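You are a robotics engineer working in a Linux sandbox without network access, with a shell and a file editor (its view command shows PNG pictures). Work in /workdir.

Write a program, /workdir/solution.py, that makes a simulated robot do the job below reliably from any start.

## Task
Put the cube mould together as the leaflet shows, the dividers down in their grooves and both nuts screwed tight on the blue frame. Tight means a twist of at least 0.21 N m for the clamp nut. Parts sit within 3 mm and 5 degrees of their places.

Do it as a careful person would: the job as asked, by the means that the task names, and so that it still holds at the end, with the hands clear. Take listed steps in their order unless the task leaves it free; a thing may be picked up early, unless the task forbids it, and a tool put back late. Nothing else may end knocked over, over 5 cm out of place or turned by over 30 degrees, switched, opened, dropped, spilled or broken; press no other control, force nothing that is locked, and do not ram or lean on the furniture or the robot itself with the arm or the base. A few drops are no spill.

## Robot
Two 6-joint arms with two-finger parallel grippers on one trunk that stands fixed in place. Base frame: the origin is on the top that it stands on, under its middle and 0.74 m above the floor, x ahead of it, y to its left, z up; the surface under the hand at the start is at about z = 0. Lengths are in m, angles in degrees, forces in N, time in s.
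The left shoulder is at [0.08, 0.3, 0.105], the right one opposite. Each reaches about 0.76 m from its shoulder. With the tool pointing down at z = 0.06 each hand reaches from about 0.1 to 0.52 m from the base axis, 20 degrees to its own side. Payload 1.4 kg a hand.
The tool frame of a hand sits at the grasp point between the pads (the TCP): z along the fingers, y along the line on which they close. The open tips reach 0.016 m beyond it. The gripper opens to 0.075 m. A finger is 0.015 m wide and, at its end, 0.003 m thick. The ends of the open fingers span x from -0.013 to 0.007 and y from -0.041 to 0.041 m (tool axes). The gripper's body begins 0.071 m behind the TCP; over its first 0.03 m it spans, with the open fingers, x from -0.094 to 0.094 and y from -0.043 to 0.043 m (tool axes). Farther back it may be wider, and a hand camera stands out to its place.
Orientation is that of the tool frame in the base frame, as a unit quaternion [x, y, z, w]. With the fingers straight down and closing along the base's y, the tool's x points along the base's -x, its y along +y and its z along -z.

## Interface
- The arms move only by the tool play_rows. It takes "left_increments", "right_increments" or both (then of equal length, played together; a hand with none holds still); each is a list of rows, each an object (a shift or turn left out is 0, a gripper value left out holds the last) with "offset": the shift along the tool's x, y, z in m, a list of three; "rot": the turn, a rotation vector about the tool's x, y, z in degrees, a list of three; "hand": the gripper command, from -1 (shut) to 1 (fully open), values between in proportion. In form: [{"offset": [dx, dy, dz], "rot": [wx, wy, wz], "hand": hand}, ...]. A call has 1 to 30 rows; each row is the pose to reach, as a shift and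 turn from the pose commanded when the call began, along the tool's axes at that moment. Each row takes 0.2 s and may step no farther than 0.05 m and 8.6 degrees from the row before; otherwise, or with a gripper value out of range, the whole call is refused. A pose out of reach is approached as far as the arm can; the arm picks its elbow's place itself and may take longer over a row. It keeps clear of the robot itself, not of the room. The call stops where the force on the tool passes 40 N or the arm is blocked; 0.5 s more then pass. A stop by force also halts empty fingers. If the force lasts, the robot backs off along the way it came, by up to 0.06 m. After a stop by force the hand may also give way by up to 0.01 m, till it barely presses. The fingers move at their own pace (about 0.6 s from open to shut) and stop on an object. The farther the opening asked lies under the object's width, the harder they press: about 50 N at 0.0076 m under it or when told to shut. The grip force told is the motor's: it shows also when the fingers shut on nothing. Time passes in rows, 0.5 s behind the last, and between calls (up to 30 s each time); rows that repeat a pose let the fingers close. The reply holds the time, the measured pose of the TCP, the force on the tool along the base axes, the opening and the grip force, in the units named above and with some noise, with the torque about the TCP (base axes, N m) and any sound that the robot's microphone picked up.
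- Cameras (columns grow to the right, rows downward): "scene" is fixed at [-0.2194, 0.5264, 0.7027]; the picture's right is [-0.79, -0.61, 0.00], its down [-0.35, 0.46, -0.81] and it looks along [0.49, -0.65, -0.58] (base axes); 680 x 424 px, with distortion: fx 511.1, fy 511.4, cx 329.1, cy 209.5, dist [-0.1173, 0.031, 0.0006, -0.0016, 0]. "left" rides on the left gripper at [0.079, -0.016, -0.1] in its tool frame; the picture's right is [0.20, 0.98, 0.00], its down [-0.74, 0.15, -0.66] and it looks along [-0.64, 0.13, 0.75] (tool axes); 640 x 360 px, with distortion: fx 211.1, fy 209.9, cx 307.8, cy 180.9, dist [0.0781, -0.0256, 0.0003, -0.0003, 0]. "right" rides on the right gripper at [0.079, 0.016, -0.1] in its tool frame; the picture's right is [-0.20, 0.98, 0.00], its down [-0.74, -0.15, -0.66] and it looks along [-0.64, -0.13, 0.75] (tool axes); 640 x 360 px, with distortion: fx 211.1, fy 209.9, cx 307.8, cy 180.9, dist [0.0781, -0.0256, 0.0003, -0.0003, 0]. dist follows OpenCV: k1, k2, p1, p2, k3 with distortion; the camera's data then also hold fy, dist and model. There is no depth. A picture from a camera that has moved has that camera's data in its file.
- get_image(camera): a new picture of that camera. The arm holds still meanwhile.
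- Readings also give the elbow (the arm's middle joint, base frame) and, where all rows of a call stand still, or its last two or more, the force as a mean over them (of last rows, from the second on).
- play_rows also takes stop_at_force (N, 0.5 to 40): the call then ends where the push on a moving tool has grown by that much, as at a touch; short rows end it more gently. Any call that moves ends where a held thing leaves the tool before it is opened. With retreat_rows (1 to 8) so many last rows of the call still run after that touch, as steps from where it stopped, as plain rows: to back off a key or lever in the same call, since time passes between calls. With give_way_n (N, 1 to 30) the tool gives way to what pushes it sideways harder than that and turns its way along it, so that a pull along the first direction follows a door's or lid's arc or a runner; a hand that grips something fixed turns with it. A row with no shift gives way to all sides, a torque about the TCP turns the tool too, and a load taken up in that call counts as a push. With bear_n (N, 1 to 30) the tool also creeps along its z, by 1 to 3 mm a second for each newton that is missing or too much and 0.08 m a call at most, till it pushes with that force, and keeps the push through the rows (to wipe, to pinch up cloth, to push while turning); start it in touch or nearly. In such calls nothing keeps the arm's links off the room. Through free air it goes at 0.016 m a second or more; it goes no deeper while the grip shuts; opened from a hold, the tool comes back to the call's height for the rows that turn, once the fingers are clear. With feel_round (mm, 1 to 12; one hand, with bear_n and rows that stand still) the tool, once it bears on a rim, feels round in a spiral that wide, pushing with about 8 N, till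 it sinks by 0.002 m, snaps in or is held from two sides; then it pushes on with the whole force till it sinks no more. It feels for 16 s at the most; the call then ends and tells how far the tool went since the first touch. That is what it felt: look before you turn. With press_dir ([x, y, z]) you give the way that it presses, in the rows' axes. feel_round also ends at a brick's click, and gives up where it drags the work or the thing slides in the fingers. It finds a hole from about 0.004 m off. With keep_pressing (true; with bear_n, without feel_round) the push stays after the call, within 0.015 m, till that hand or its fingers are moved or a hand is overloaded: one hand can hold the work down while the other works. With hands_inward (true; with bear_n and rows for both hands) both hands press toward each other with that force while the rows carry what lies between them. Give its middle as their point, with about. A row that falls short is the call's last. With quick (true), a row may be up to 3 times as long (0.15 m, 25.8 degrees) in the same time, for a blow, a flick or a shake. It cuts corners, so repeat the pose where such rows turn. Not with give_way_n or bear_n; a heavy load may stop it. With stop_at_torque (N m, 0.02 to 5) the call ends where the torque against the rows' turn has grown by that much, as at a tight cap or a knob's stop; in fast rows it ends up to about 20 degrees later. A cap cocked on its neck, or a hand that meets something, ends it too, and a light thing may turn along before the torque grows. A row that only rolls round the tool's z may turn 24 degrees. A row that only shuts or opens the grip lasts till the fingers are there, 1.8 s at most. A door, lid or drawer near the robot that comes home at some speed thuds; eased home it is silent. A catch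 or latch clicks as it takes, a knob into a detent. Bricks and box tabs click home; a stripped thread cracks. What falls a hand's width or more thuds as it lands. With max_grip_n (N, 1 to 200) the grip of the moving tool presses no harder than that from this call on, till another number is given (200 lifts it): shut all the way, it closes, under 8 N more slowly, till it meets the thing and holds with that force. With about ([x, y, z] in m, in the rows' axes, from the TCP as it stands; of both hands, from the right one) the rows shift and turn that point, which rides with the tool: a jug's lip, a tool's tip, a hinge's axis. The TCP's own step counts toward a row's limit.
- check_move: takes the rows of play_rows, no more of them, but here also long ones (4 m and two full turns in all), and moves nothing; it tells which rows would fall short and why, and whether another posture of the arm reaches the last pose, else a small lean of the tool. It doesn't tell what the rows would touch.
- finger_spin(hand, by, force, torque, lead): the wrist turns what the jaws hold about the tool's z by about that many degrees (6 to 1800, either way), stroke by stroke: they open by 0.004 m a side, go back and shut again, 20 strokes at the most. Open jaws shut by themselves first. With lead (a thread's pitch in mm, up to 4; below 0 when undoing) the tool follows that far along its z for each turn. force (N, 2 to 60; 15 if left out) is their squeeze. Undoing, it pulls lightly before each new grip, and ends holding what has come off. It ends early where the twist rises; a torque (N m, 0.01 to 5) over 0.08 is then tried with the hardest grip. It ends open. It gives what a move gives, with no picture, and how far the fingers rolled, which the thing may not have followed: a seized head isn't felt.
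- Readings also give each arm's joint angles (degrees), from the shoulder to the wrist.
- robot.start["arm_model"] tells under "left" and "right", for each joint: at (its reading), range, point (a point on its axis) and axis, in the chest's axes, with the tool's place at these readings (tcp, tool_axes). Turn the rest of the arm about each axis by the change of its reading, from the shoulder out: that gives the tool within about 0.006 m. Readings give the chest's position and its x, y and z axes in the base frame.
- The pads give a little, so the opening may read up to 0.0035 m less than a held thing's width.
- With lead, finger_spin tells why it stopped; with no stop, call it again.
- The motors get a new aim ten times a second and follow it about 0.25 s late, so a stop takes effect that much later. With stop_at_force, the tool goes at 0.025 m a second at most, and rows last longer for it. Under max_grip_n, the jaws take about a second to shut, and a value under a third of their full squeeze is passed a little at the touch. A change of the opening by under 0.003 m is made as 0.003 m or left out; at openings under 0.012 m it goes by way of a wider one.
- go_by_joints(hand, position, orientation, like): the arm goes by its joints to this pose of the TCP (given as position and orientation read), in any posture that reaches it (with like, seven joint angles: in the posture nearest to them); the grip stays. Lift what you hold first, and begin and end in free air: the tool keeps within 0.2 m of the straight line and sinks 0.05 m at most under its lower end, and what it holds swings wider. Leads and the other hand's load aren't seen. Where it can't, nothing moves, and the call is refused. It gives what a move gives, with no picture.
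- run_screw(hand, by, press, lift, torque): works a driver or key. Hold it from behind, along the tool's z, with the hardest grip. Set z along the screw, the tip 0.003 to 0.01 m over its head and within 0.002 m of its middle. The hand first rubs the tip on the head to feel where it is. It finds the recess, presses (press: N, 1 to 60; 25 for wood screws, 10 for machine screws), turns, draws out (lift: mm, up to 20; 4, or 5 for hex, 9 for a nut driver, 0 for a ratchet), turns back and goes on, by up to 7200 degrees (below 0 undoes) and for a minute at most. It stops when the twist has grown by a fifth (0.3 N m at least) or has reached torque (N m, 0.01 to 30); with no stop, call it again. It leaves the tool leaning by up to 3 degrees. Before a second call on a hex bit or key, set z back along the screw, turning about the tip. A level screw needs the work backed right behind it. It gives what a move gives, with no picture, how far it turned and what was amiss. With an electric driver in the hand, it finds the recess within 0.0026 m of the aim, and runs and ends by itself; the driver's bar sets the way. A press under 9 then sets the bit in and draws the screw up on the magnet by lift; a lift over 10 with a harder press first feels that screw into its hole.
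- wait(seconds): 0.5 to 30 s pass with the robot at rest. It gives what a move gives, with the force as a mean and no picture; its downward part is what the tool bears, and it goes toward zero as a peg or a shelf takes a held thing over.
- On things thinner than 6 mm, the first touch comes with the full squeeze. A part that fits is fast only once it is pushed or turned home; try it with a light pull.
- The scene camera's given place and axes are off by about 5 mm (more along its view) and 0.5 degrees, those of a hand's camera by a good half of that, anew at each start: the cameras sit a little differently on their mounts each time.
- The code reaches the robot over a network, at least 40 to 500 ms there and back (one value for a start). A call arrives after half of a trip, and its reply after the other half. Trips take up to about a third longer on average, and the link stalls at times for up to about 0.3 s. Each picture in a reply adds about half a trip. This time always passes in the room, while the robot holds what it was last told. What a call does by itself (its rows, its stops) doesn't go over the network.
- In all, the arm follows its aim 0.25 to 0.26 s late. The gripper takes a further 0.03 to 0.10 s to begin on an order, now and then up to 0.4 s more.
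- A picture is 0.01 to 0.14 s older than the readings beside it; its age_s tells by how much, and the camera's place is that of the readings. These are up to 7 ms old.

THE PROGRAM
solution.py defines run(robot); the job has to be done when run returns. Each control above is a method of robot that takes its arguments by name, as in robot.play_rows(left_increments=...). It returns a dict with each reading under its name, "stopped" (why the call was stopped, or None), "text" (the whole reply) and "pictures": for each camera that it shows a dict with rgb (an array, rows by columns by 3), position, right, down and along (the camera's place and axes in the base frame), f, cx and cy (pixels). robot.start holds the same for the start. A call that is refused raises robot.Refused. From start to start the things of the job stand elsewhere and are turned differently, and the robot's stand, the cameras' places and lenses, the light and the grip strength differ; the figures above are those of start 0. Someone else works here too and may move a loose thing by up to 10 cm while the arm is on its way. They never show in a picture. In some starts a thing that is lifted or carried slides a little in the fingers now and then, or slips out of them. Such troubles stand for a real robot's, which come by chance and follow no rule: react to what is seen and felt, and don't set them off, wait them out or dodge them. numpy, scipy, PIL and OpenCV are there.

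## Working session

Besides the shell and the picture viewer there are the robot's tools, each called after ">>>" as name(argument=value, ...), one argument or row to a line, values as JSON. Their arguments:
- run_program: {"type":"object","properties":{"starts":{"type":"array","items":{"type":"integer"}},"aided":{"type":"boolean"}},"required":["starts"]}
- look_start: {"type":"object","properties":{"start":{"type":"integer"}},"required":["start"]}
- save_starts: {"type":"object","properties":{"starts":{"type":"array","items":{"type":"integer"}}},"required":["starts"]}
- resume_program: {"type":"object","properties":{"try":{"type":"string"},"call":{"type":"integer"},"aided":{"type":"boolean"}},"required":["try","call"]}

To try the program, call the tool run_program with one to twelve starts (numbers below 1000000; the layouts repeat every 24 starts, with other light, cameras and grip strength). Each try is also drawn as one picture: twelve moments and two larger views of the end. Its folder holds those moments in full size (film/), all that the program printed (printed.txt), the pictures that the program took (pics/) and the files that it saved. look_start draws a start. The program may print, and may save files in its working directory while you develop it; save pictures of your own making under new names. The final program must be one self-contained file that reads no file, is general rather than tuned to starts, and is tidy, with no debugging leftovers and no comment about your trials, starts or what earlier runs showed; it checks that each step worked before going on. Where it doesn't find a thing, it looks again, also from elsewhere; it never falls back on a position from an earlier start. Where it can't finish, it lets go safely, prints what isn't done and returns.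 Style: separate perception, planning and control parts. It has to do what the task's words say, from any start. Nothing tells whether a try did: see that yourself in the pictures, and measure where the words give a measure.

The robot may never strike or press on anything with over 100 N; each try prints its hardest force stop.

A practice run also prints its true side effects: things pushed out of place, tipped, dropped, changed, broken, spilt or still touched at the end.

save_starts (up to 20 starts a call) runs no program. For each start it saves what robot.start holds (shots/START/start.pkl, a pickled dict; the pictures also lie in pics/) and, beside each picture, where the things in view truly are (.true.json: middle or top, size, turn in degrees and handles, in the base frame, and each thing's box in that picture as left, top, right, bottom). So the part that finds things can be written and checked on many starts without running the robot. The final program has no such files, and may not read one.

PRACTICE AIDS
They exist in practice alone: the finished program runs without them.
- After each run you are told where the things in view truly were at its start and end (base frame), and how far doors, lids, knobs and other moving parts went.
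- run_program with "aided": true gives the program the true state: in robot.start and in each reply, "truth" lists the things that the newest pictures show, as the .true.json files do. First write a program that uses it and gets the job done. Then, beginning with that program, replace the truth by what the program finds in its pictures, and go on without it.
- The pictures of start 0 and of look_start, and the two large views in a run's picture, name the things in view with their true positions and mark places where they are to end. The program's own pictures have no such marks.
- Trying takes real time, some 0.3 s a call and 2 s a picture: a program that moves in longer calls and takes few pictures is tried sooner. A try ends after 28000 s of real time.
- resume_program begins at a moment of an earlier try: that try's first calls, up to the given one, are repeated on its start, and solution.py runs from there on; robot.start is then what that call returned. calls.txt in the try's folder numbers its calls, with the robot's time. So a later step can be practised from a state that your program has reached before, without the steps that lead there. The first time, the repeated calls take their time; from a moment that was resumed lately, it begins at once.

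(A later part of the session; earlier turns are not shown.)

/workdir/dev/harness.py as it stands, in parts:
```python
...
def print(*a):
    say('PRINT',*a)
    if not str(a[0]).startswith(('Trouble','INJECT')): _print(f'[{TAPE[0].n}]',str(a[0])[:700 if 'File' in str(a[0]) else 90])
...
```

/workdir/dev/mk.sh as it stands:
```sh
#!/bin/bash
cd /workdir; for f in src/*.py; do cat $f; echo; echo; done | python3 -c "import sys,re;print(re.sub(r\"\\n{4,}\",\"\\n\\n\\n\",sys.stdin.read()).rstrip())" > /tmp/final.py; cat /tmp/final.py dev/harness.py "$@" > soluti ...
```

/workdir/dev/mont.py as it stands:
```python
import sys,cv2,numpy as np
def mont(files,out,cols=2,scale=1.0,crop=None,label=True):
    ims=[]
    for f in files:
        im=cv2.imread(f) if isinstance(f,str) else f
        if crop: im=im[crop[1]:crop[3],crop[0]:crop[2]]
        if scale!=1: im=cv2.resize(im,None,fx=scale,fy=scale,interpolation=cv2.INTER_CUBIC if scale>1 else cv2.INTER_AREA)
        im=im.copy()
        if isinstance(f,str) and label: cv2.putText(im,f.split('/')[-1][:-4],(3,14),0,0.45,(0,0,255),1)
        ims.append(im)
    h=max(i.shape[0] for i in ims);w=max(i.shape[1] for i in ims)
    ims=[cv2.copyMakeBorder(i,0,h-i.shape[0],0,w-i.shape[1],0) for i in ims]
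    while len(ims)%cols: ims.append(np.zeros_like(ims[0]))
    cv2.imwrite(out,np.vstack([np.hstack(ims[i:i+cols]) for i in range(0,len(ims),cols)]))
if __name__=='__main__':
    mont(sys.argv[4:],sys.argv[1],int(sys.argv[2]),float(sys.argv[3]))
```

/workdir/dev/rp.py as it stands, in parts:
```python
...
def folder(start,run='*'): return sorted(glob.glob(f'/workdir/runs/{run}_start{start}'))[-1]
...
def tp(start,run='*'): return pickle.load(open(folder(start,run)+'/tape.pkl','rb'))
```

>>> resume_program(
  try="032_start181",
  call=235,
  aided=true,
)

```text
start 181: the program ran to its end; ended at 420 s after 12 calls; force stops 0; side effects: none; picture: runs/033_start181/film.png
truly, at the start (base frame, m): mould base middle [0.336, -0.172, 0.047], turned -49.0 degrees; grooved wall middle [0.173, 0.064, 0.025], turned 144.0 degrees; grooved wall middle [0.182, -0.181, 0.025], turned 141.0 degrees; mould divider middle [0.397, -0.432, 0.035], turned -51.0 degrees; mould divider middle [0.425, -0.466, 0.035], turned -51.0 degrees; mould divider middle [0.452, -0.501, 0.035], turned -51.0 degrees; mould divider middle [0.48, -0.535, 0.035], turned -51.0 degrees; filling frame middle [0.642, -0.377, 0.006], turned 14.0 degrees; clamp nut middle [0.388, -0.037, 0.008], turned -75.0 degrees; clamp nut middle [0.517, -0.172, 0.008], turned -2.0 degrees; leaflet middle [0.533, 0.038, 0.133], turned -45.0 degrees; divider holder middle [0.438, -0.483, 0.011], turned -51.0 degrees
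truly, at the end (base frame, m): mould base middle [0.336, -0.172, 0.047], turned -49.0 degrees; grooved wall middle [0.311, -0.194, 0.037], turned 131.0 degrees; grooved wall middle [0.361, -0.151, 0.037], turned -49.0 degrees; mould divider middle [0.318, -0.151, 0.037], turned -50.0 degrees; mould divider middle [0.354, -0.194, 0.037], turned -49.0 degrees; mould divider middle [0.391, -0.237, 0.037], turned -49.0 degrees; filling frame middle [0.642, -0.377, 0.006], turned 14.0 degrees; clamp nut middle [0.388, -0.037, 0.008], turned -75.0 degrees; clamp nut middle [0.517, -0.172, 0.008], turned -2.0 degrees; divider holder middle [0.438, -0.483, 0.011], turned -51.0 degrees; leaflet middle [0.533, 0.038, 0.133], turned -45.0 degrees
0 [([0.642, -0.377, 0.006], {'yaw': 14.0, 'tilt': 0})]
play_rows [0.6408, -0.3446, 0.0395] None
236 [([0.642, -0.377, 0.006], {'yaw': 14.0, 'tilt': 0})]
play_rows [0.6344, -0.3442, 0.0145] None
237 [([0.642, -0.377, 0.006], {'yaw': 14.0, 'tilt': 0})]
play_rows [0.6383, -0.3451, 0.0159] None
238 [([0.642, -0.377, 0.006], {'yaw': 14.0, 'tilt': 0})]
play_rows [0.6513, -0.3449, 0.0454] None
239 [([0.642, -0.377, 0.006], {'yaw': 14.0, 'tilt': 0})]
play_rows [0.6476, -0.342, 0.0416] None
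240 [([0.642, -0.377, 0.006], {'yaw': 14.0, 'tilt': 0})]
get_image None None
```

```bash
cd /workdir && ls runs/033_start181/pics | tr '\n' ' '; python3 - <<'E'
import cv2,glob,sys
sys.path.insert(0,'dev')
from mont import mont
f=sorted(glob.glob('runs/033_start181/pics/*.png'))
ims=[cv2.imread(x) for x in f]
sc=[cv2.resize(i[60:260,330:650],None,fx=2,fy=2,interpolation=cv2.INTER_CUBIC) for i in ims if i.shape[1]==680]
h=[i for i in ims if i.shape[1]==640]
mont([sc[-4],sc[-1]]+h[-1:],'pics/m.png',2)
E
```

```text
271_scene.json 271_scene.png 273_scene.json 273_scene.png 275_scene.json 275_scene.png 277_scene.json 277_scene.png 279_scene.json 279_scene.png 281_scene.json 281_scene.png 282_right.json 282_right.png 
```

View /workdir/pics/m.png

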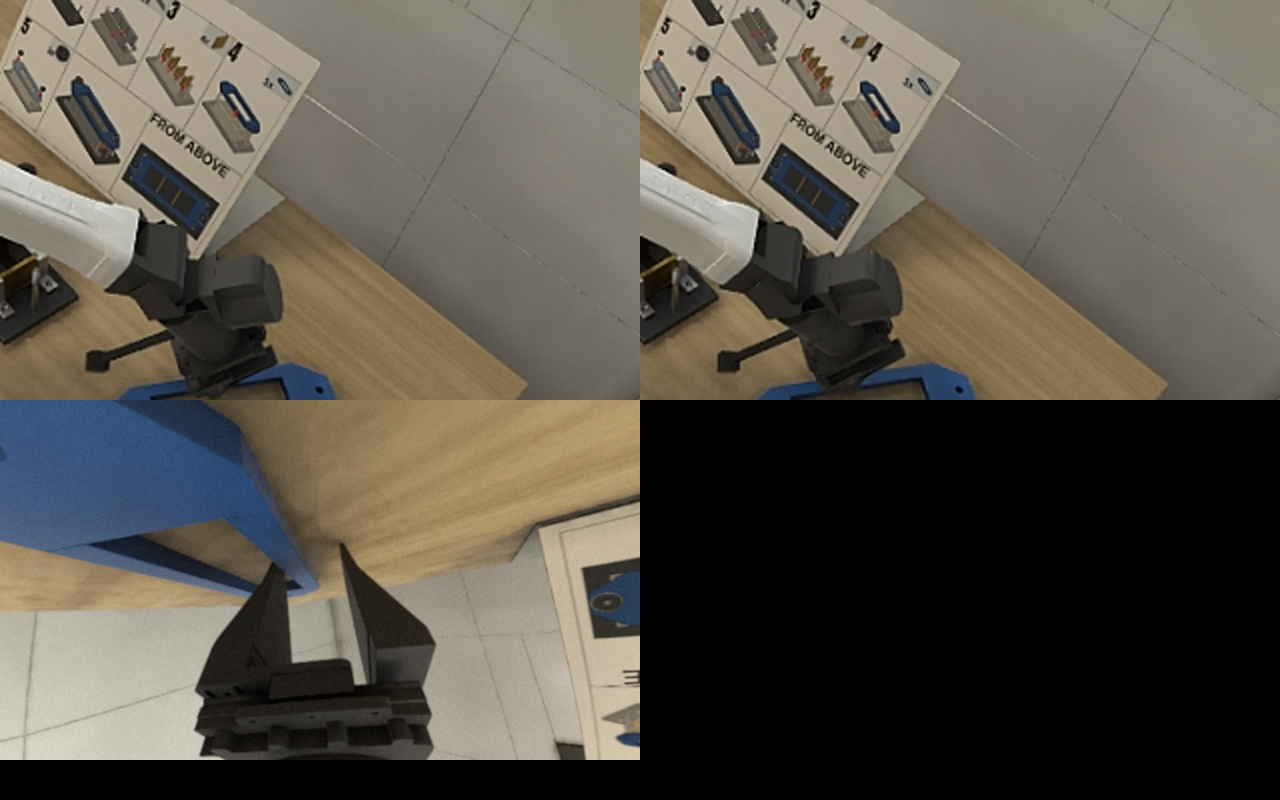

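```bash
cd /workdir && dev/mk.sh && cat > /tmp/sum.sh <<'E'
#!/bin/bash
cd /workdir
for d in runs/$1_start*; do echo "$(basename $d | sed 's/.*start//'): $(grep -E 'Trouble|SOUND' $d/log.txt | sed -E 's/PRINT Trouble: //;s/the //g;s/(left|right) arm was stopped: stopped in row [0-9]+ \((left|right) hand\): //;s/held thing left.*/SLIP/;s/is not where it was/moved/' | cut -c1-60 | tr '\n' ';') tw $(grep ' tighten' $d/log.txt | sed -E 's/.*\((True|False), (np.float64\()?([-0-9.]*|None).*/\3/' | cut -c2-4| tr '\n' ' ')"; done; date
E
chmod +x /tmp/sum.sh
```

```text
(no output)
```

>>> run_program(
  starts=[192,193,194,195,196,197,198,199,200,201,202,203],
)

```text
start 192: the program ran to its end; ended at 1265 s after 590 calls; force stops 0; side effects: none; picture: runs/034_start192/film.png
truly, at the start (base frame, m): mould base middle [0.215, -0.244, 0.047], turned -106.0 degrees; grooved wall middle [0.313, 0.184, 0.025], turned 15.0 degrees; grooved wall middle [0.232, 0.069, 0.025], turned -7.0 degrees; mould divider middle [0.281, -0.502, 0.035], turned -126.0 degrees; mould divider middle [0.255, -0.537, 0.035], turned -126.0 degrees; mould divider middle [0.23, -0.573, 0.035], turned -126.0 degrees; mould divider middle [0.204, -0.608, 0.035], turned -126.0 degrees; filling frame middle [0.415, -0.386, 0.006], turned -100.0 degrees; clamp nut middle [0.405, 0.025, 0.008], turned -39.0 degrees; clamp nut middle [0.4, -0.168, 0.008], turned 137.0 degrees; leaflet middle [0.598, -0.259, 0.133], turned -91.0 degrees; divider holder middle [0.242, -0.555, 0.011], turned -126.0 degrees
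truly, at the end (base frame, m): mould base middle [0.215, -0.244, 0.047], turned -106.0 degrees; grooved wall middle [0.247, -0.253, 0.037], turned -106.0 degrees; grooved wall middle [0.183, -0.235, 0.037], turned 74.0 degrees; mould divider middle [0.192, -0.325, 0.037], turned -106.0 degrees; mould divider middle [0.207, -0.271, 0.037], turned -107.0 degrees; mould divider middle [0.239, -0.163, 0.037], turned -106.0 degrees; mould divider middle [0.222, -0.217, 0.037], turned -106.0 degrees; filling frame middle [0.215, -0.244, 0.068], turned 74.0 degrees; clamp nut middle [0.248, -0.129, 0.082], turned -85.0 degrees; clamp nut middle [0.181, -0.36, 0.082], turned 39.0 degrees; divider holder middle [0.242, -0.555, 0.011], turned -126.0 degrees
[590] The mould is assembled.

start 193: the program ran to its end; ended at 1231 s after 591 calls; force stops 0; side effects: none; picture: runs/034_start193/film.png
truly, at the start (base frame, m): mould base middle [0.333, -0.265, 0.047], turned 133.0 degrees; grooved wall middle [0.503, 0.125, 0.025], turned -15.0 degrees; grooved wall middle [0.138, 0.014, 0.025], turned -99.0 degrees; mould divider middle [0.178, -0.46, 0.035], turned -67.0 degrees; mould divider middle [0.195, -0.5, 0.035], turned -67.0 degrees; mould divider middle [0.213, -0.541, 0.035], turned -67.0 degrees; mould divider middle [0.23, -0.581, 0.035], turned -67.0 degrees; filling frame middle [0.377, -0.597, 0.006], turned -72.0 degrees; clamp nut middle [0.451, -0.045, 0.008], turned -11.0 degrees; clamp nut middle [0.341, -0.022, 0.008], turned 24.0 degrees; leaflet middle [0.604, -0.25, 0.133], turned -90.0 degrees; divider holder middle [0.204, -0.52, 0.011], turned -67.0 degrees
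truly, at the end (base frame, m): mould base middle [0.333, -0.265, 0.047], turned 133.0 degrees; grooved wall middle [0.358, -0.242, 0.037], turned -47.0 degrees; grooved wall middle [0.309, -0.287, 0.037], turned 133.0 degrees; mould divider middle [0.352, -0.285, 0.037], turned -47.0 degrees; mould divider middle [0.276, -0.203, 0.037], turned -47.0 degrees; mould divider middle [0.314, -0.244, 0.037], turned -47.0 degrees; mould divider middle [0.39, -0.327, 0.037], turned -47.0 degrees; filling frame middle [0.334, -0.265, 0.068], turned -47.0 degrees; clamp nut middle [0.415, -0.353, 0.082], turned -98.0 degrees; clamp nut middle [0.252, -0.177, 0.082], turned 6.0 degrees; divider holder middle [0.204, -0.52, 0.011], turned -67.0 degrees
[591] The mould is assembled.

start 194: the program ran to its end; ended at 1908 s after 747 calls; force stops 0; side effects: none; picture: runs/034_start194/film.png
truly, at the start (base frame, m): mould base middle [0.395, 0.221, 0.047], turned 22.0 degrees; grooved wall middle [0.707, 0.228, 0.025], turned 153.0 degrees; grooved wall middle [0.495, 0.543, 0.025], turned -175.0 degrees; mould divider middle [0.219, 0.097, 0.035], turned -132.0 degrees; mould divider middle [0.19, 0.064, 0.035], turned -132.0 degrees; mould divider middle [0.16, 0.031, 0.035], turned -132.0 degrees; mould divider middle [0.131, -0.001, 0.035], turned -132.0 degrees; filling frame middle [0.202, -0.123, 0.006], turned -135.0 degrees; clamp nut middle [0.33, 0.384, 0.008], turned 43.0 degrees; clamp nut middle [0.586, 0.324, 0.008], turned 46.0 degrees; leaflet middle [0.535, -0.027, 0.133], turned -138.0 degrees; divider holder middle [0.175, 0.048, 0.011], turned -132.0 degrees
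truly, at the end (base frame, m): mould base middle [0.395, 0.221, 0.047], turned 22.0 degrees; grooved wall middle [0.383, 0.252, 0.037], turned 22.0 degrees; grooved wall middle [0.408, 0.191, 0.037], turned -158.0 degrees; mould divider middle [0.473, 0.252, 0.037], turned -158.0 degrees; mould divider middle [0.37, 0.211, 0.037], turned -158.0 degrees; mould divider middle [0.422, 0.231, 0.037], turned -158.0 degrees; filling frame middle [0.395, 0.221, 0.068], turned 22.0 degrees; clamp nut middle [0.284, 0.177, 0.082], turned 153.0 degrees; clamp nut middle [0.507, 0.266, 0.082], turned 130.0 degrees
[747] The mould is assembled.

start 195: the program ran to its end; ended at 1622 s after 764 calls; force stops 0; side effects: none; picture: runs/034_start195/film.png
truly, at the start (base frame, m): mould base middle [0.274, -0.324, 0.047], turned 8.0 degrees; grooved wall middle [0.444, 0.089, 0.025], turned -39.0 degrees; grooved wall middle [0.145, 0.009, 0.025], turned -70.0 degrees; mould divider middle [0.18, -0.465, 0.035], turned -66.0 degrees; mould divider middle [0.197, -0.505, 0.035], turned -66.0 degrees; mould divider middle [0.215, -0.546, 0.035], turned -66.0 degrees; mould divider middle [0.233, -0.586, 0.035], turned -66.0 degrees; filling frame middle [0.528, -0.602, 0.006], turned -39.0 degrees; clamp nut middle [0.38, -0.145, 0.008], turned -175.0 degrees; clamp nut middle [0.386, -0.196, 0.008], turned 111.0 degrees; leaflet middle [0.604, -0.253, 0.133], turned -88.0 degrees; divider holder middle [0.206, -0.525, 0.011], turned -66.0 degrees
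truly, at the end (base frame, m): mould base middle [0.274, -0.324, 0.047], turned 8.0 degrees; grooved wall middle [0.269, -0.291, 0.037], turned 8.0 degrees; grooved wall middle [0.278, -0.357, 0.037], turned -172.0 degrees; mould divider middle [0.357, -0.312, 0.037], turned -172.0 degrees; mould divider middle [0.301, -0.32, 0.037], turned -172.0 degrees; mould divider middle [0.246, -0.328, 0.037], turned -172.0 degrees; filling frame middle [0.273, -0.324, 0.068], turned 8.0 degrees; clamp nut middle [0.392, -0.307, 0.082], turned -28.0 degrees; clamp nut middle [0.155, -0.341, 0.082], turned 21.0 degrees; divider holder middle [0.206, -0.525, 0.011], turned -66.0 degrees
[764] The mould is assembled.

start 196: the program ran to its end; ended at 1574 s after 696 calls; force stops 0; side effects: none; picture: runs/034_start196/film.png
truly, at the start (base frame, m): mould base middle [0.238, -0.1, 0.047], turned 157.0 degrees; grooved wall middle [0.351, 0.144, 0.025], turned -119.0 degrees; grooved wall middle [0.229, 0.213, 0.025], turned 104.0 degrees; mould divider middle [0.256, -0.283, 0.035], turned -81.0 degrees; mould divider middle [0.263, -0.326, 0.035], turned -81.0 degrees; mould divider middle [0.27, -0.37, 0.035], turned -81.0 degrees; mould divider middle [0.276, -0.413, 0.035], turned -81.0 degrees; filling frame middle [0.42, -0.514, 0.006], turned -176.0 degrees; clamp nut middle [0.52, 0.211, 0.008], turned 15.0 degrees; clamp nut middle [0.091, 0.128, 0.008], turned 178.0 degrees; divider holder middle [0.266, -0.348, 0.011], turned -81.0 degrees; leaflet middle [0.546, -0.078, 0.133], turned -93.0 degrees
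truly, at the end (base frame, m): mould base middle [0.238, -0.1, 0.047], turned 157.0 degrees; grooved wall middle [0.251, -0.07, 0.037], turned -23.0 degrees; grooved wall middle [0.224, -0.131, 0.037], turned 157.0 degrees; mould divider middle [0.161, -0.067, 0.037], turned -23.0 degrees; mould divider middle [0.212, -0.089, 0.037], turned -24.0 degrees; mould divider middle [0.263, -0.112, 0.037], turned -24.0 degrees; mould divider middle [0.315, -0.134, 0.037], turned -24.0 degrees; filling frame middle [0.238, -0.101, 0.068], turned 157.0 degrees; clamp nut middle [0.128, -0.053, 0.082], turned -151.0 degrees; clamp nut middle [0.348, -0.148, 0.082], turned 76.0 degrees; divider holder middle [0.266, -0.348, 0.011], turned -81.0 degrees
[696] The mould is assembled.

start 197: the program ran to its end; ended at 1302 s after 613 calls; force stops 0; side effects: none; picture: runs/034_start197/film.png
truly, at the start (base frame, m): mould base middle [0.311, -0.266, 0.047], turned 131.0 degrees; grooved wall middle [0.488, 0.106, 0.025], turned 170.0 degrees; grooved wall middle [0.127, 0.086, 0.025], turned 86.0 degrees; mould divider middle [0.196, -0.483, 0.035], turned -124.0 degrees; mould divider middle [0.172, -0.519, 0.035], turned -124.0 degrees; mould divider middle [0.147, -0.556, 0.035], turned -124.0 degrees; mould divider middle [0.123, -0.593, 0.035], turned -124.0 degrees; filling frame middle [0.465, -0.593, 0.006], turned 26.0 degrees; clamp nut middle [0.287, -0.021, 0.008], turned 34.0 degrees; clamp nut middle [0.269, -0.081, 0.008], turned -156.0 degrees; leaflet middle [0.567, -0.242, 0.133], turned -90.0 degrees; divider holder middle [0.16, -0.538, 0.011], turned -124.0 degrees
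truly, at the end (base frame, m): mould base middle [0.311, -0.266, 0.047], turned 131.0 degrees; grooved wall middle [0.287, -0.288, 0.037], turned 131.0 degrees; grooved wall middle [0.337, -0.245, 0.037], turned -49.0 degrees; mould divider middle [0.367, -0.33, 0.037], turned -50.0 degrees; mould divider middle [0.294, -0.245, 0.037], turned -50.0 degrees; mould divider middle [0.33, -0.288, 0.037], turned -49.0 degrees; mould divider middle [0.257, -0.203, 0.037], turned -50.0 degrees; filling frame middle [0.312, -0.267, 0.068], turned -49.0 degrees; clamp nut middle [0.233, -0.175, 0.082], turned 12.0 degrees; clamp nut middle [0.39, -0.357, 0.082], turned -110.0 degrees; divider holder middle [0.16, -0.537, 0.011], turned -124.0 degrees
[613] The mould is assembled.

start 198: the program ran to its end; ended at 1286 s after 595 calls; force stops 0; side effects: none; picture: runs/034_start198/film.png
truly, at the start (base frame, m): mould base middle [0.255, -0.07, 0.047], turned -76.0 degrees; grooved wall middle [0.405, 0.237, 0.025], turned 169.0 degrees; grooved wall middle [0.231, 0.258, 0.025], turned -88.0 degrees; mould divider middle [0.231, -0.303, 0.035], turned -113.0 degrees; mould divider middle [0.213, -0.343, 0.035], turned -113.0 degrees; mould divider middle [0.196, -0.384, 0.035], turned -113.0 degrees; mould divider middle [0.179, -0.424, 0.035], turned -113.0 degrees; filling frame middle [0.504, -0.424, 0.006], turned -143.0 degrees; clamp nut middle [0.156, 0.138, 0.008], turned -92.0 degrees; clamp nut middle [0.387, -0.049, 0.008], turned -168.0 degrees; divider holder middle [0.205, -0.364, 0.011], turned -113.0 degrees; leaflet middle [0.605, -0.058, 0.133], turned -89.0 degrees
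truly, at the end (base frame, m): mould base middle [0.255, -0.07, 0.047], turned -76.0 degrees; grooved wall middle [0.223, -0.078, 0.037], turned 104.0 degrees; grooved wall middle [0.287, -0.061, 0.037], turned -75.0 degrees; mould divider middle [0.248, -0.042, 0.037], turned -75.0 degrees; mould divider middle [0.262, -0.097, 0.037], turned -75.0 degrees; mould divider middle [0.234, 0.012, 0.037], turned -75.0 degrees; filling frame middle [0.255, -0.069, 0.068], turned -75.0 degrees; clamp nut middle [0.225, 0.047, 0.082], turned 48.0 degrees; clamp nut middle [0.285, -0.186, 0.082], turned 110.0 degrees; divider holder middle [0.205, -0.364, 0.011], turned -113.0 degrees
[595] The mould is assembled.

start 199: the program ran to its end; ended at 1343 s after 602 calls; force stops 0; side effects: none; picture: runs/034_start199/film.png
truly, at the start (base frame, m): mould base middle [0.304, -0.065, 0.047], turned -95.0 degrees; grooved wall middle [0.232, 0.256, 0.025], turned 85.0 degrees; grooved wall middle [0.44, 0.267, 0.025], turned -4.0 degrees; mould divider middle [0.232, -0.255, 0.035], turned -103.0 degrees; mould divider middle [0.222, -0.298, 0.035], turned -103.0 degrees; mould divider middle [0.202, -0.384, 0.035], turned -103.0 degrees; filling frame middle [0.374, -0.45, 0.006], turned -92.0 degrees; clamp nut middle [0.409, -0.094, 0.008], turned 112.0 degrees; clamp nut middle [0.091, 0.116, 0.008], turned 162.0 degrees; divider holder middle [0.217, -0.32, 0.011], turned -103.0 degrees; leaflet middle [0.601, -0.037, 0.133], turned -93.0 degrees
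truly, at the end (base frame, m): mould base middle [0.304, -0.065, 0.047], turned -95.0 degrees; grooved wall middle [0.271, -0.062, 0.037], turned 85.0 degrees; grooved wall middle [0.337, -0.069, 0.037], turned -95.0 degrees; mould divider middle [0.306, -0.037, 0.037], turned -96.0 degrees; mould divider middle [0.301, -0.093, 0.037], turned -96.0 degrees; mould divider middle [0.312, 0.018, 0.037], turned 84.0 degrees; filling frame middle [0.304, -0.066, 0.068], turned 85.0 degrees; clamp nut middle [0.293, -0.185, 0.082], turned -71.0 degrees; clamp nut middle [0.314, 0.054, 0.082], turned -11.0 degrees; divider holder middle [0.217, -0.32, 0.011], turned -103.0 degrees
[602] The mould is assembled.

start 200: the program ran to its end; ended at 1484 s after 674 calls; force stops 0; side effects: none; picture: runs/034_start200/film.png
truly, at the start (base frame, m): mould base middle [0.242, 0.115, 0.047], turned 160.0 degrees; grooved wall middle [0.449, 0.169, 0.025], turned 97.0 degrees; grooved wall middle [0.253, 0.383, 0.025], turned 4.0 degrees; mould divider middle [0.26, -0.171, 0.035], turned -90.0 degrees; mould divider middle [0.261, -0.215, 0.035], turned -90.0 degrees; mould divider middle [0.261, -0.259, 0.035], turned -90.0 degrees; mould divider middle [0.261, -0.303, 0.035], turned -90.0 degrees; filling frame middle [0.456, -0.366, 0.006], turned 138.0 degrees; clamp nut middle [0.506, 0.409, 0.008], turned 156.0 degrees; clamp nut middle [0.361, 0.312, 0.008], turned 3.0 degrees; divider holder middle [0.261, -0.237, 0.011], turned -90.0 degrees; leaflet middle [0.601, 0.147, 0.133], turned -88.0 degrees
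truly, at the end (base frame, m): mould base middle [0.242, 0.115, 0.047], turned 160.0 degrees; grooved wall middle [0.231, 0.084, 0.037], turned 160.0 degrees; grooved wall middle [0.254, 0.146, 0.037], turned -20.0 degrees; mould divider middle [0.164, 0.144, 0.037], turned -20.0 degrees; mould divider middle [0.269, 0.105, 0.037], turned -20.0 degrees; mould divider middle [0.216, 0.124, 0.037], turned -20.0 degrees; filling frame middle [0.243, 0.115, 0.068], turned 159.0 degrees; clamp nut middle [0.13, 0.156, 0.082], turned 21.0 degrees; clamp nut middle [0.355, 0.073, 0.082], turned 43.0 degrees; divider holder middle [0.261, -0.237, 0.011], turned -90.0 degrees
[674] The mould is assembled.

start 201: the program ran to its end; ended at 1314 s after 599 calls; force stops 0; side effects: none; picture: runs/034_start201/film.png
truly, at the start (base frame, m): mould base middle [0.239, -0.02, 0.047], turned 83.0 degrees; grooved wall middle [0.369, 0.382, 0.025], turned 113.0 degrees; grooved wall middle [0.109, 0.064, 0.025], turned 95.0 degrees; mould divider middle [0.231, -0.216, 0.035], turned -73.0 degrees; mould divider middle [0.243, -0.258, 0.035], turned -73.0 degrees; mould divider middle [0.256, -0.301, 0.035], turned -73.0 degrees; mould divider middle [0.268, -0.343, 0.035], turned -73.0 degrees; filling frame middle [0.458, -0.369, 0.006], turned -71.0 degrees; clamp nut middle [0.233, 0.213, 0.008], turned -41.0 degrees; clamp nut middle [0.403, 0.089, 0.008], turned -95.0 degrees; divider holder middle [0.249, -0.279, 0.011], turned -73.0 degrees; leaflet middle [0.559, 0.001, 0.133], turned -90.0 degrees
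truly, at the end (base frame, m): mould base middle [0.239, -0.02, 0.047], turned 83.0 degrees; grooved wall middle [0.272, -0.025, 0.037], turned -97.0 degrees; grooved wall middle [0.207, -0.016, 0.037], turned 83.0 degrees; mould divider middle [0.229, -0.104, 0.037], turned -97.0 degrees; mould divider middle [0.236, -0.048, 0.037], turned -97.0 degrees; mould divider middle [0.243, 0.007, 0.037], turned -98.0 degrees; mould divider middle [0.249, 0.063, 0.037], turned -98.0 degrees; filling frame middle [0.239, -0.021, 0.068], turned 83.0 degrees; clamp nut middle [0.225, -0.139, 0.082], turned -165.0 degrees; clamp nut middle [0.254, 0.099, 0.082], turned -98.0 degrees; divider holder middle [0.249, -0.279, 0.011], turned -73.0 degrees
[599] The mould is assembled.

start 202: the program ran to its end; ended at 1369 s after 599 calls; force stops 0; side effects: none; picture: runs/034_start202/film.png
truly, at the start (base frame, m): mould base middle [0.295, -0.058, 0.047], turned 72.0 degrees; grooved wall middle [0.42, 0.206, 0.025], turned 89.0 degrees; grooved wall middle [0.217, 0.229, 0.025], turned -106.0 degrees; mould divider middle [0.264, -0.302, 0.035], turned -95.0 degrees; mould divider middle [0.26, -0.346, 0.035], turned -95.0 degrees; mould divider middle [0.257, -0.39, 0.035], turned -95.0 degrees; mould divider middle [0.253, -0.433, 0.035], turned -95.0 degrees; filling frame middle [0.468, -0.38, 0.006], turned -3.0 degrees; clamp nut middle [0.309, 0.149, 0.008], turned 120.0 degrees; clamp nut middle [0.546, 0.235, 0.008], turned 31.0 degrees; divider holder middle [0.259, -0.368, 0.011], turned -95.0 degrees; leaflet middle [0.572, -0.098, 0.133], turned -92.0 degrees
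truly, at the end (base frame, m): mould base middle [0.295, -0.058, 0.047], turned 72.0 degrees; grooved wall middle [0.264, -0.048, 0.037], turned 72.0 degrees; grooved wall middle [0.327, -0.068, 0.037], turned -107.0 degrees; mould divider middle [0.304, -0.032, 0.037], turned -108.0 degrees; mould divider middle [0.287, -0.085, 0.037], turned -108.0 degrees; mould divider middle [0.27, -0.138, 0.037], turned -108.0 degrees; mould divider middle [0.321, 0.022, 0.037], turned -108.0 degrees; filling frame middle [0.295, -0.059, 0.068], turned 72.0 degrees; clamp nut middle [0.259, -0.173, 0.082], turned 35.0 degrees; clamp nut middle [0.332, 0.056, 0.082], turned 178.0 degrees; divider holder middle [0.259, -0.368, 0.011], turned -95.0 degrees
[599] The mould is assembled.

start 203: the program ran to its end; ended at 1497 s after 585 calls; force stops 0; side effects: none; picture: runs/034_start203/film.png
truly, at the start (base frame, m): mould base middle [0.296, -0.095, 0.047], turned 101.0 degrees; grooved wall middle [0.454, 0.23, 0.025], turned -162.0 degrees; grooved wall middle [0.223, 0.252, 0.025], turned -88.0 degrees; mould divider middle [0.153, -0.394, 0.035], turned -59.0 degrees; mould divider middle [0.176, -0.432, 0.035], turned -59.0 degrees; mould divider middle [0.198, -0.47, 0.035], turned -59.0 degrees; mould divider middle [0.22, -0.508, 0.035], turned -59.0 degrees; filling frame middle [0.388, -0.564, 0.006], turned -90.0 degrees; clamp nut middle [0.137, 0.01, 0.008], turned -24.0 degrees; clamp nut middle [0.103, -0.091, 0.008], turned -133.0 degrees; divider holder middle [0.187, -0.451, 0.011], turned -59.0 degrees; leaflet middle [0.547, -0.057, 0.133], turned -98.0 degrees
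truly, at the end (base frame, m): mould base middle [0.296, -0.095, 0.047], turned 101.0 degrees; grooved wall middle [0.264, -0.102, 0.037], turned 102.0 degrees; grooved wall middle [0.329, -0.089, 0.037], turned -79.0 degrees; mould divider middle [0.28, -0.013, 0.037], turned -79.0 degrees; mould divider middle [0.313, -0.177, 0.037], turned -79.0 degrees; mould divider middle [0.291, -0.068, 0.037], turned -79.0 degrees; filling frame middle [0.297, -0.095, 0.068], turned 101.0 degrees; clamp nut middle [0.273, 0.023, 0.082], turned 53.0 degrees; clamp nut middle [0.32, -0.213, 0.082], turned 67.0 degrees; divider holder middle [0.187, -0.451, 0.011], turned -59.0 degrees
[585] The mould is assembled.
```

```bash
/tmp/sum.sh 034
```

```text
192:  tw .52 .5 .42 .45 
193:  tw .46 .53 .52 .5 
194: [141] SLIP;[282] frame moved;[322] SLIP; tw .41 .51 .45 .49 
195:  tw .33 .53 .4 .51 
196: [269] SLIP;[323] SLIP; tw .31 .53 .46 .48 
197:  tw .42 .58 .53 .59 
198:  tw .38 .57 .6 .56 
199:  tw .35 .46 .43 .45 
200: [254] SLIP; tw .48 .48 .54 .48 
201:  tw .43 .67 .64 .7 
202:  tw .49 .6 .56 .64 
203: [109] holder moved; tw .36 .36 .52 .54 
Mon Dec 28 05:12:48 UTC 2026
```

```bash
cd /workdir && export OMP_NUM_THREADS=1; cat > /tmp/a.py <<'E'
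import sys,re;sys.path.insert(0,'/workdir/dev')
from rp import *
from scipy.spatial.transform import Rotation as R
np.set_printoptions(precision=2,suppress=True,linewidth=220)
for st in (192,195,199,184,176):
    d=folder(st);L=tp(st);log=open(d+'/log.txt').read()
    a=int(re.findall(r'\[(\d+)\]   reach_for',log)[0]);rd=[int(x) for x in re.findall(r'\[(\d+)\]   run_down',log)];tt=[int(x) for x in re.findall(r'\[(\d+)\]   tighten',log)]
    def tw(f,t):
        o=[]
        for n in range(f,t):
            nm,kw,r=L[n]
            if nm!='play_rows': continue
            k=[k for k in kw if 'increments' in k][0];sd=k.split('_')[0]
            if r[sd+'_finger_force']>20 and abs(kw[k][-1]['rot'][2])>1.5 and 'hand' not in kw[k][-1]: o.append(r[sd+'_moment'][2])
        return np.array(o)
    f=tw(a,rd[-1]);print(st,'free: median %.2f max %.2f'%(np.median(f),f.max()),len(f))
    for x,y in zip(tt[1:-1],tt[2:]): print('   ',tw(x,y))
E
python3 /tmp/a.py
```

```text
192 free: median 0.06 max 0.23 49
    [ 0.35  0.3   0.29  0.26  0.33  0.44  0.42  0.31  0.35  0.29  0.31  0.42  0.4   0.3   0.21  0.25 -0.02]
    [ 0.42  0.42  0.27  0.24  0.24  0.3   0.65  0.45  0.36  0.24  0.38  0.44  0.41  0.4   0.35  0.31 -0.05]
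195 free: median 0.07 max 0.18 54
    [0.26 0.35 0.26 0.22 0.19 0.36 0.4  0.52 0.37 0.09]
    [0.3  0.54 0.49 0.34 0.29 0.25 0.28 0.38 0.44 0.38 0.31 0.17 0.23 0.51 0.5  0.37 0.04]
199 free: median 0.05 max 0.14 51
    [ 0.27  0.25  0.2   0.26  0.3   0.31  0.34  0.34  0.21  0.26  0.33  0.49  0.43  0.38  0.28  0.33 -0.08]
    [0.39 0.3  0.26 0.34 0.33 0.39 0.3  0.24 0.17 0.39 0.45 0.48 0.35 0.3  0.22 0.35 0.04]
184 free: median 0.06 max 0.11 43
    [ 0.36  0.47  0.3   0.32  0.21  0.26  0.43  0.44  0.33  0.3   0.23  0.31  0.42  0.39  0.36  0.24 -0.04]
    [ 0.42  0.24  0.24  0.16  0.16  0.33  0.32  0.42  0.25  0.2   0.26  0.28  0.36  0.31  0.26  0.13 -0.02]
176 free: median 0.08 max 0.12 42
    [ 0.39  0.52  0.32  0.29  0.29  0.29  0.33  0.52  0.3   0.26  0.2   0.33  0.53  0.42  0.33  0.31 -0.04]
    [0.25 0.29 0.4  0.3  0.24 0.16 0.37 0.24 0.42 0.3  0.37 0.23 0.3  0.36 0.36 0.33 0.  ]
```

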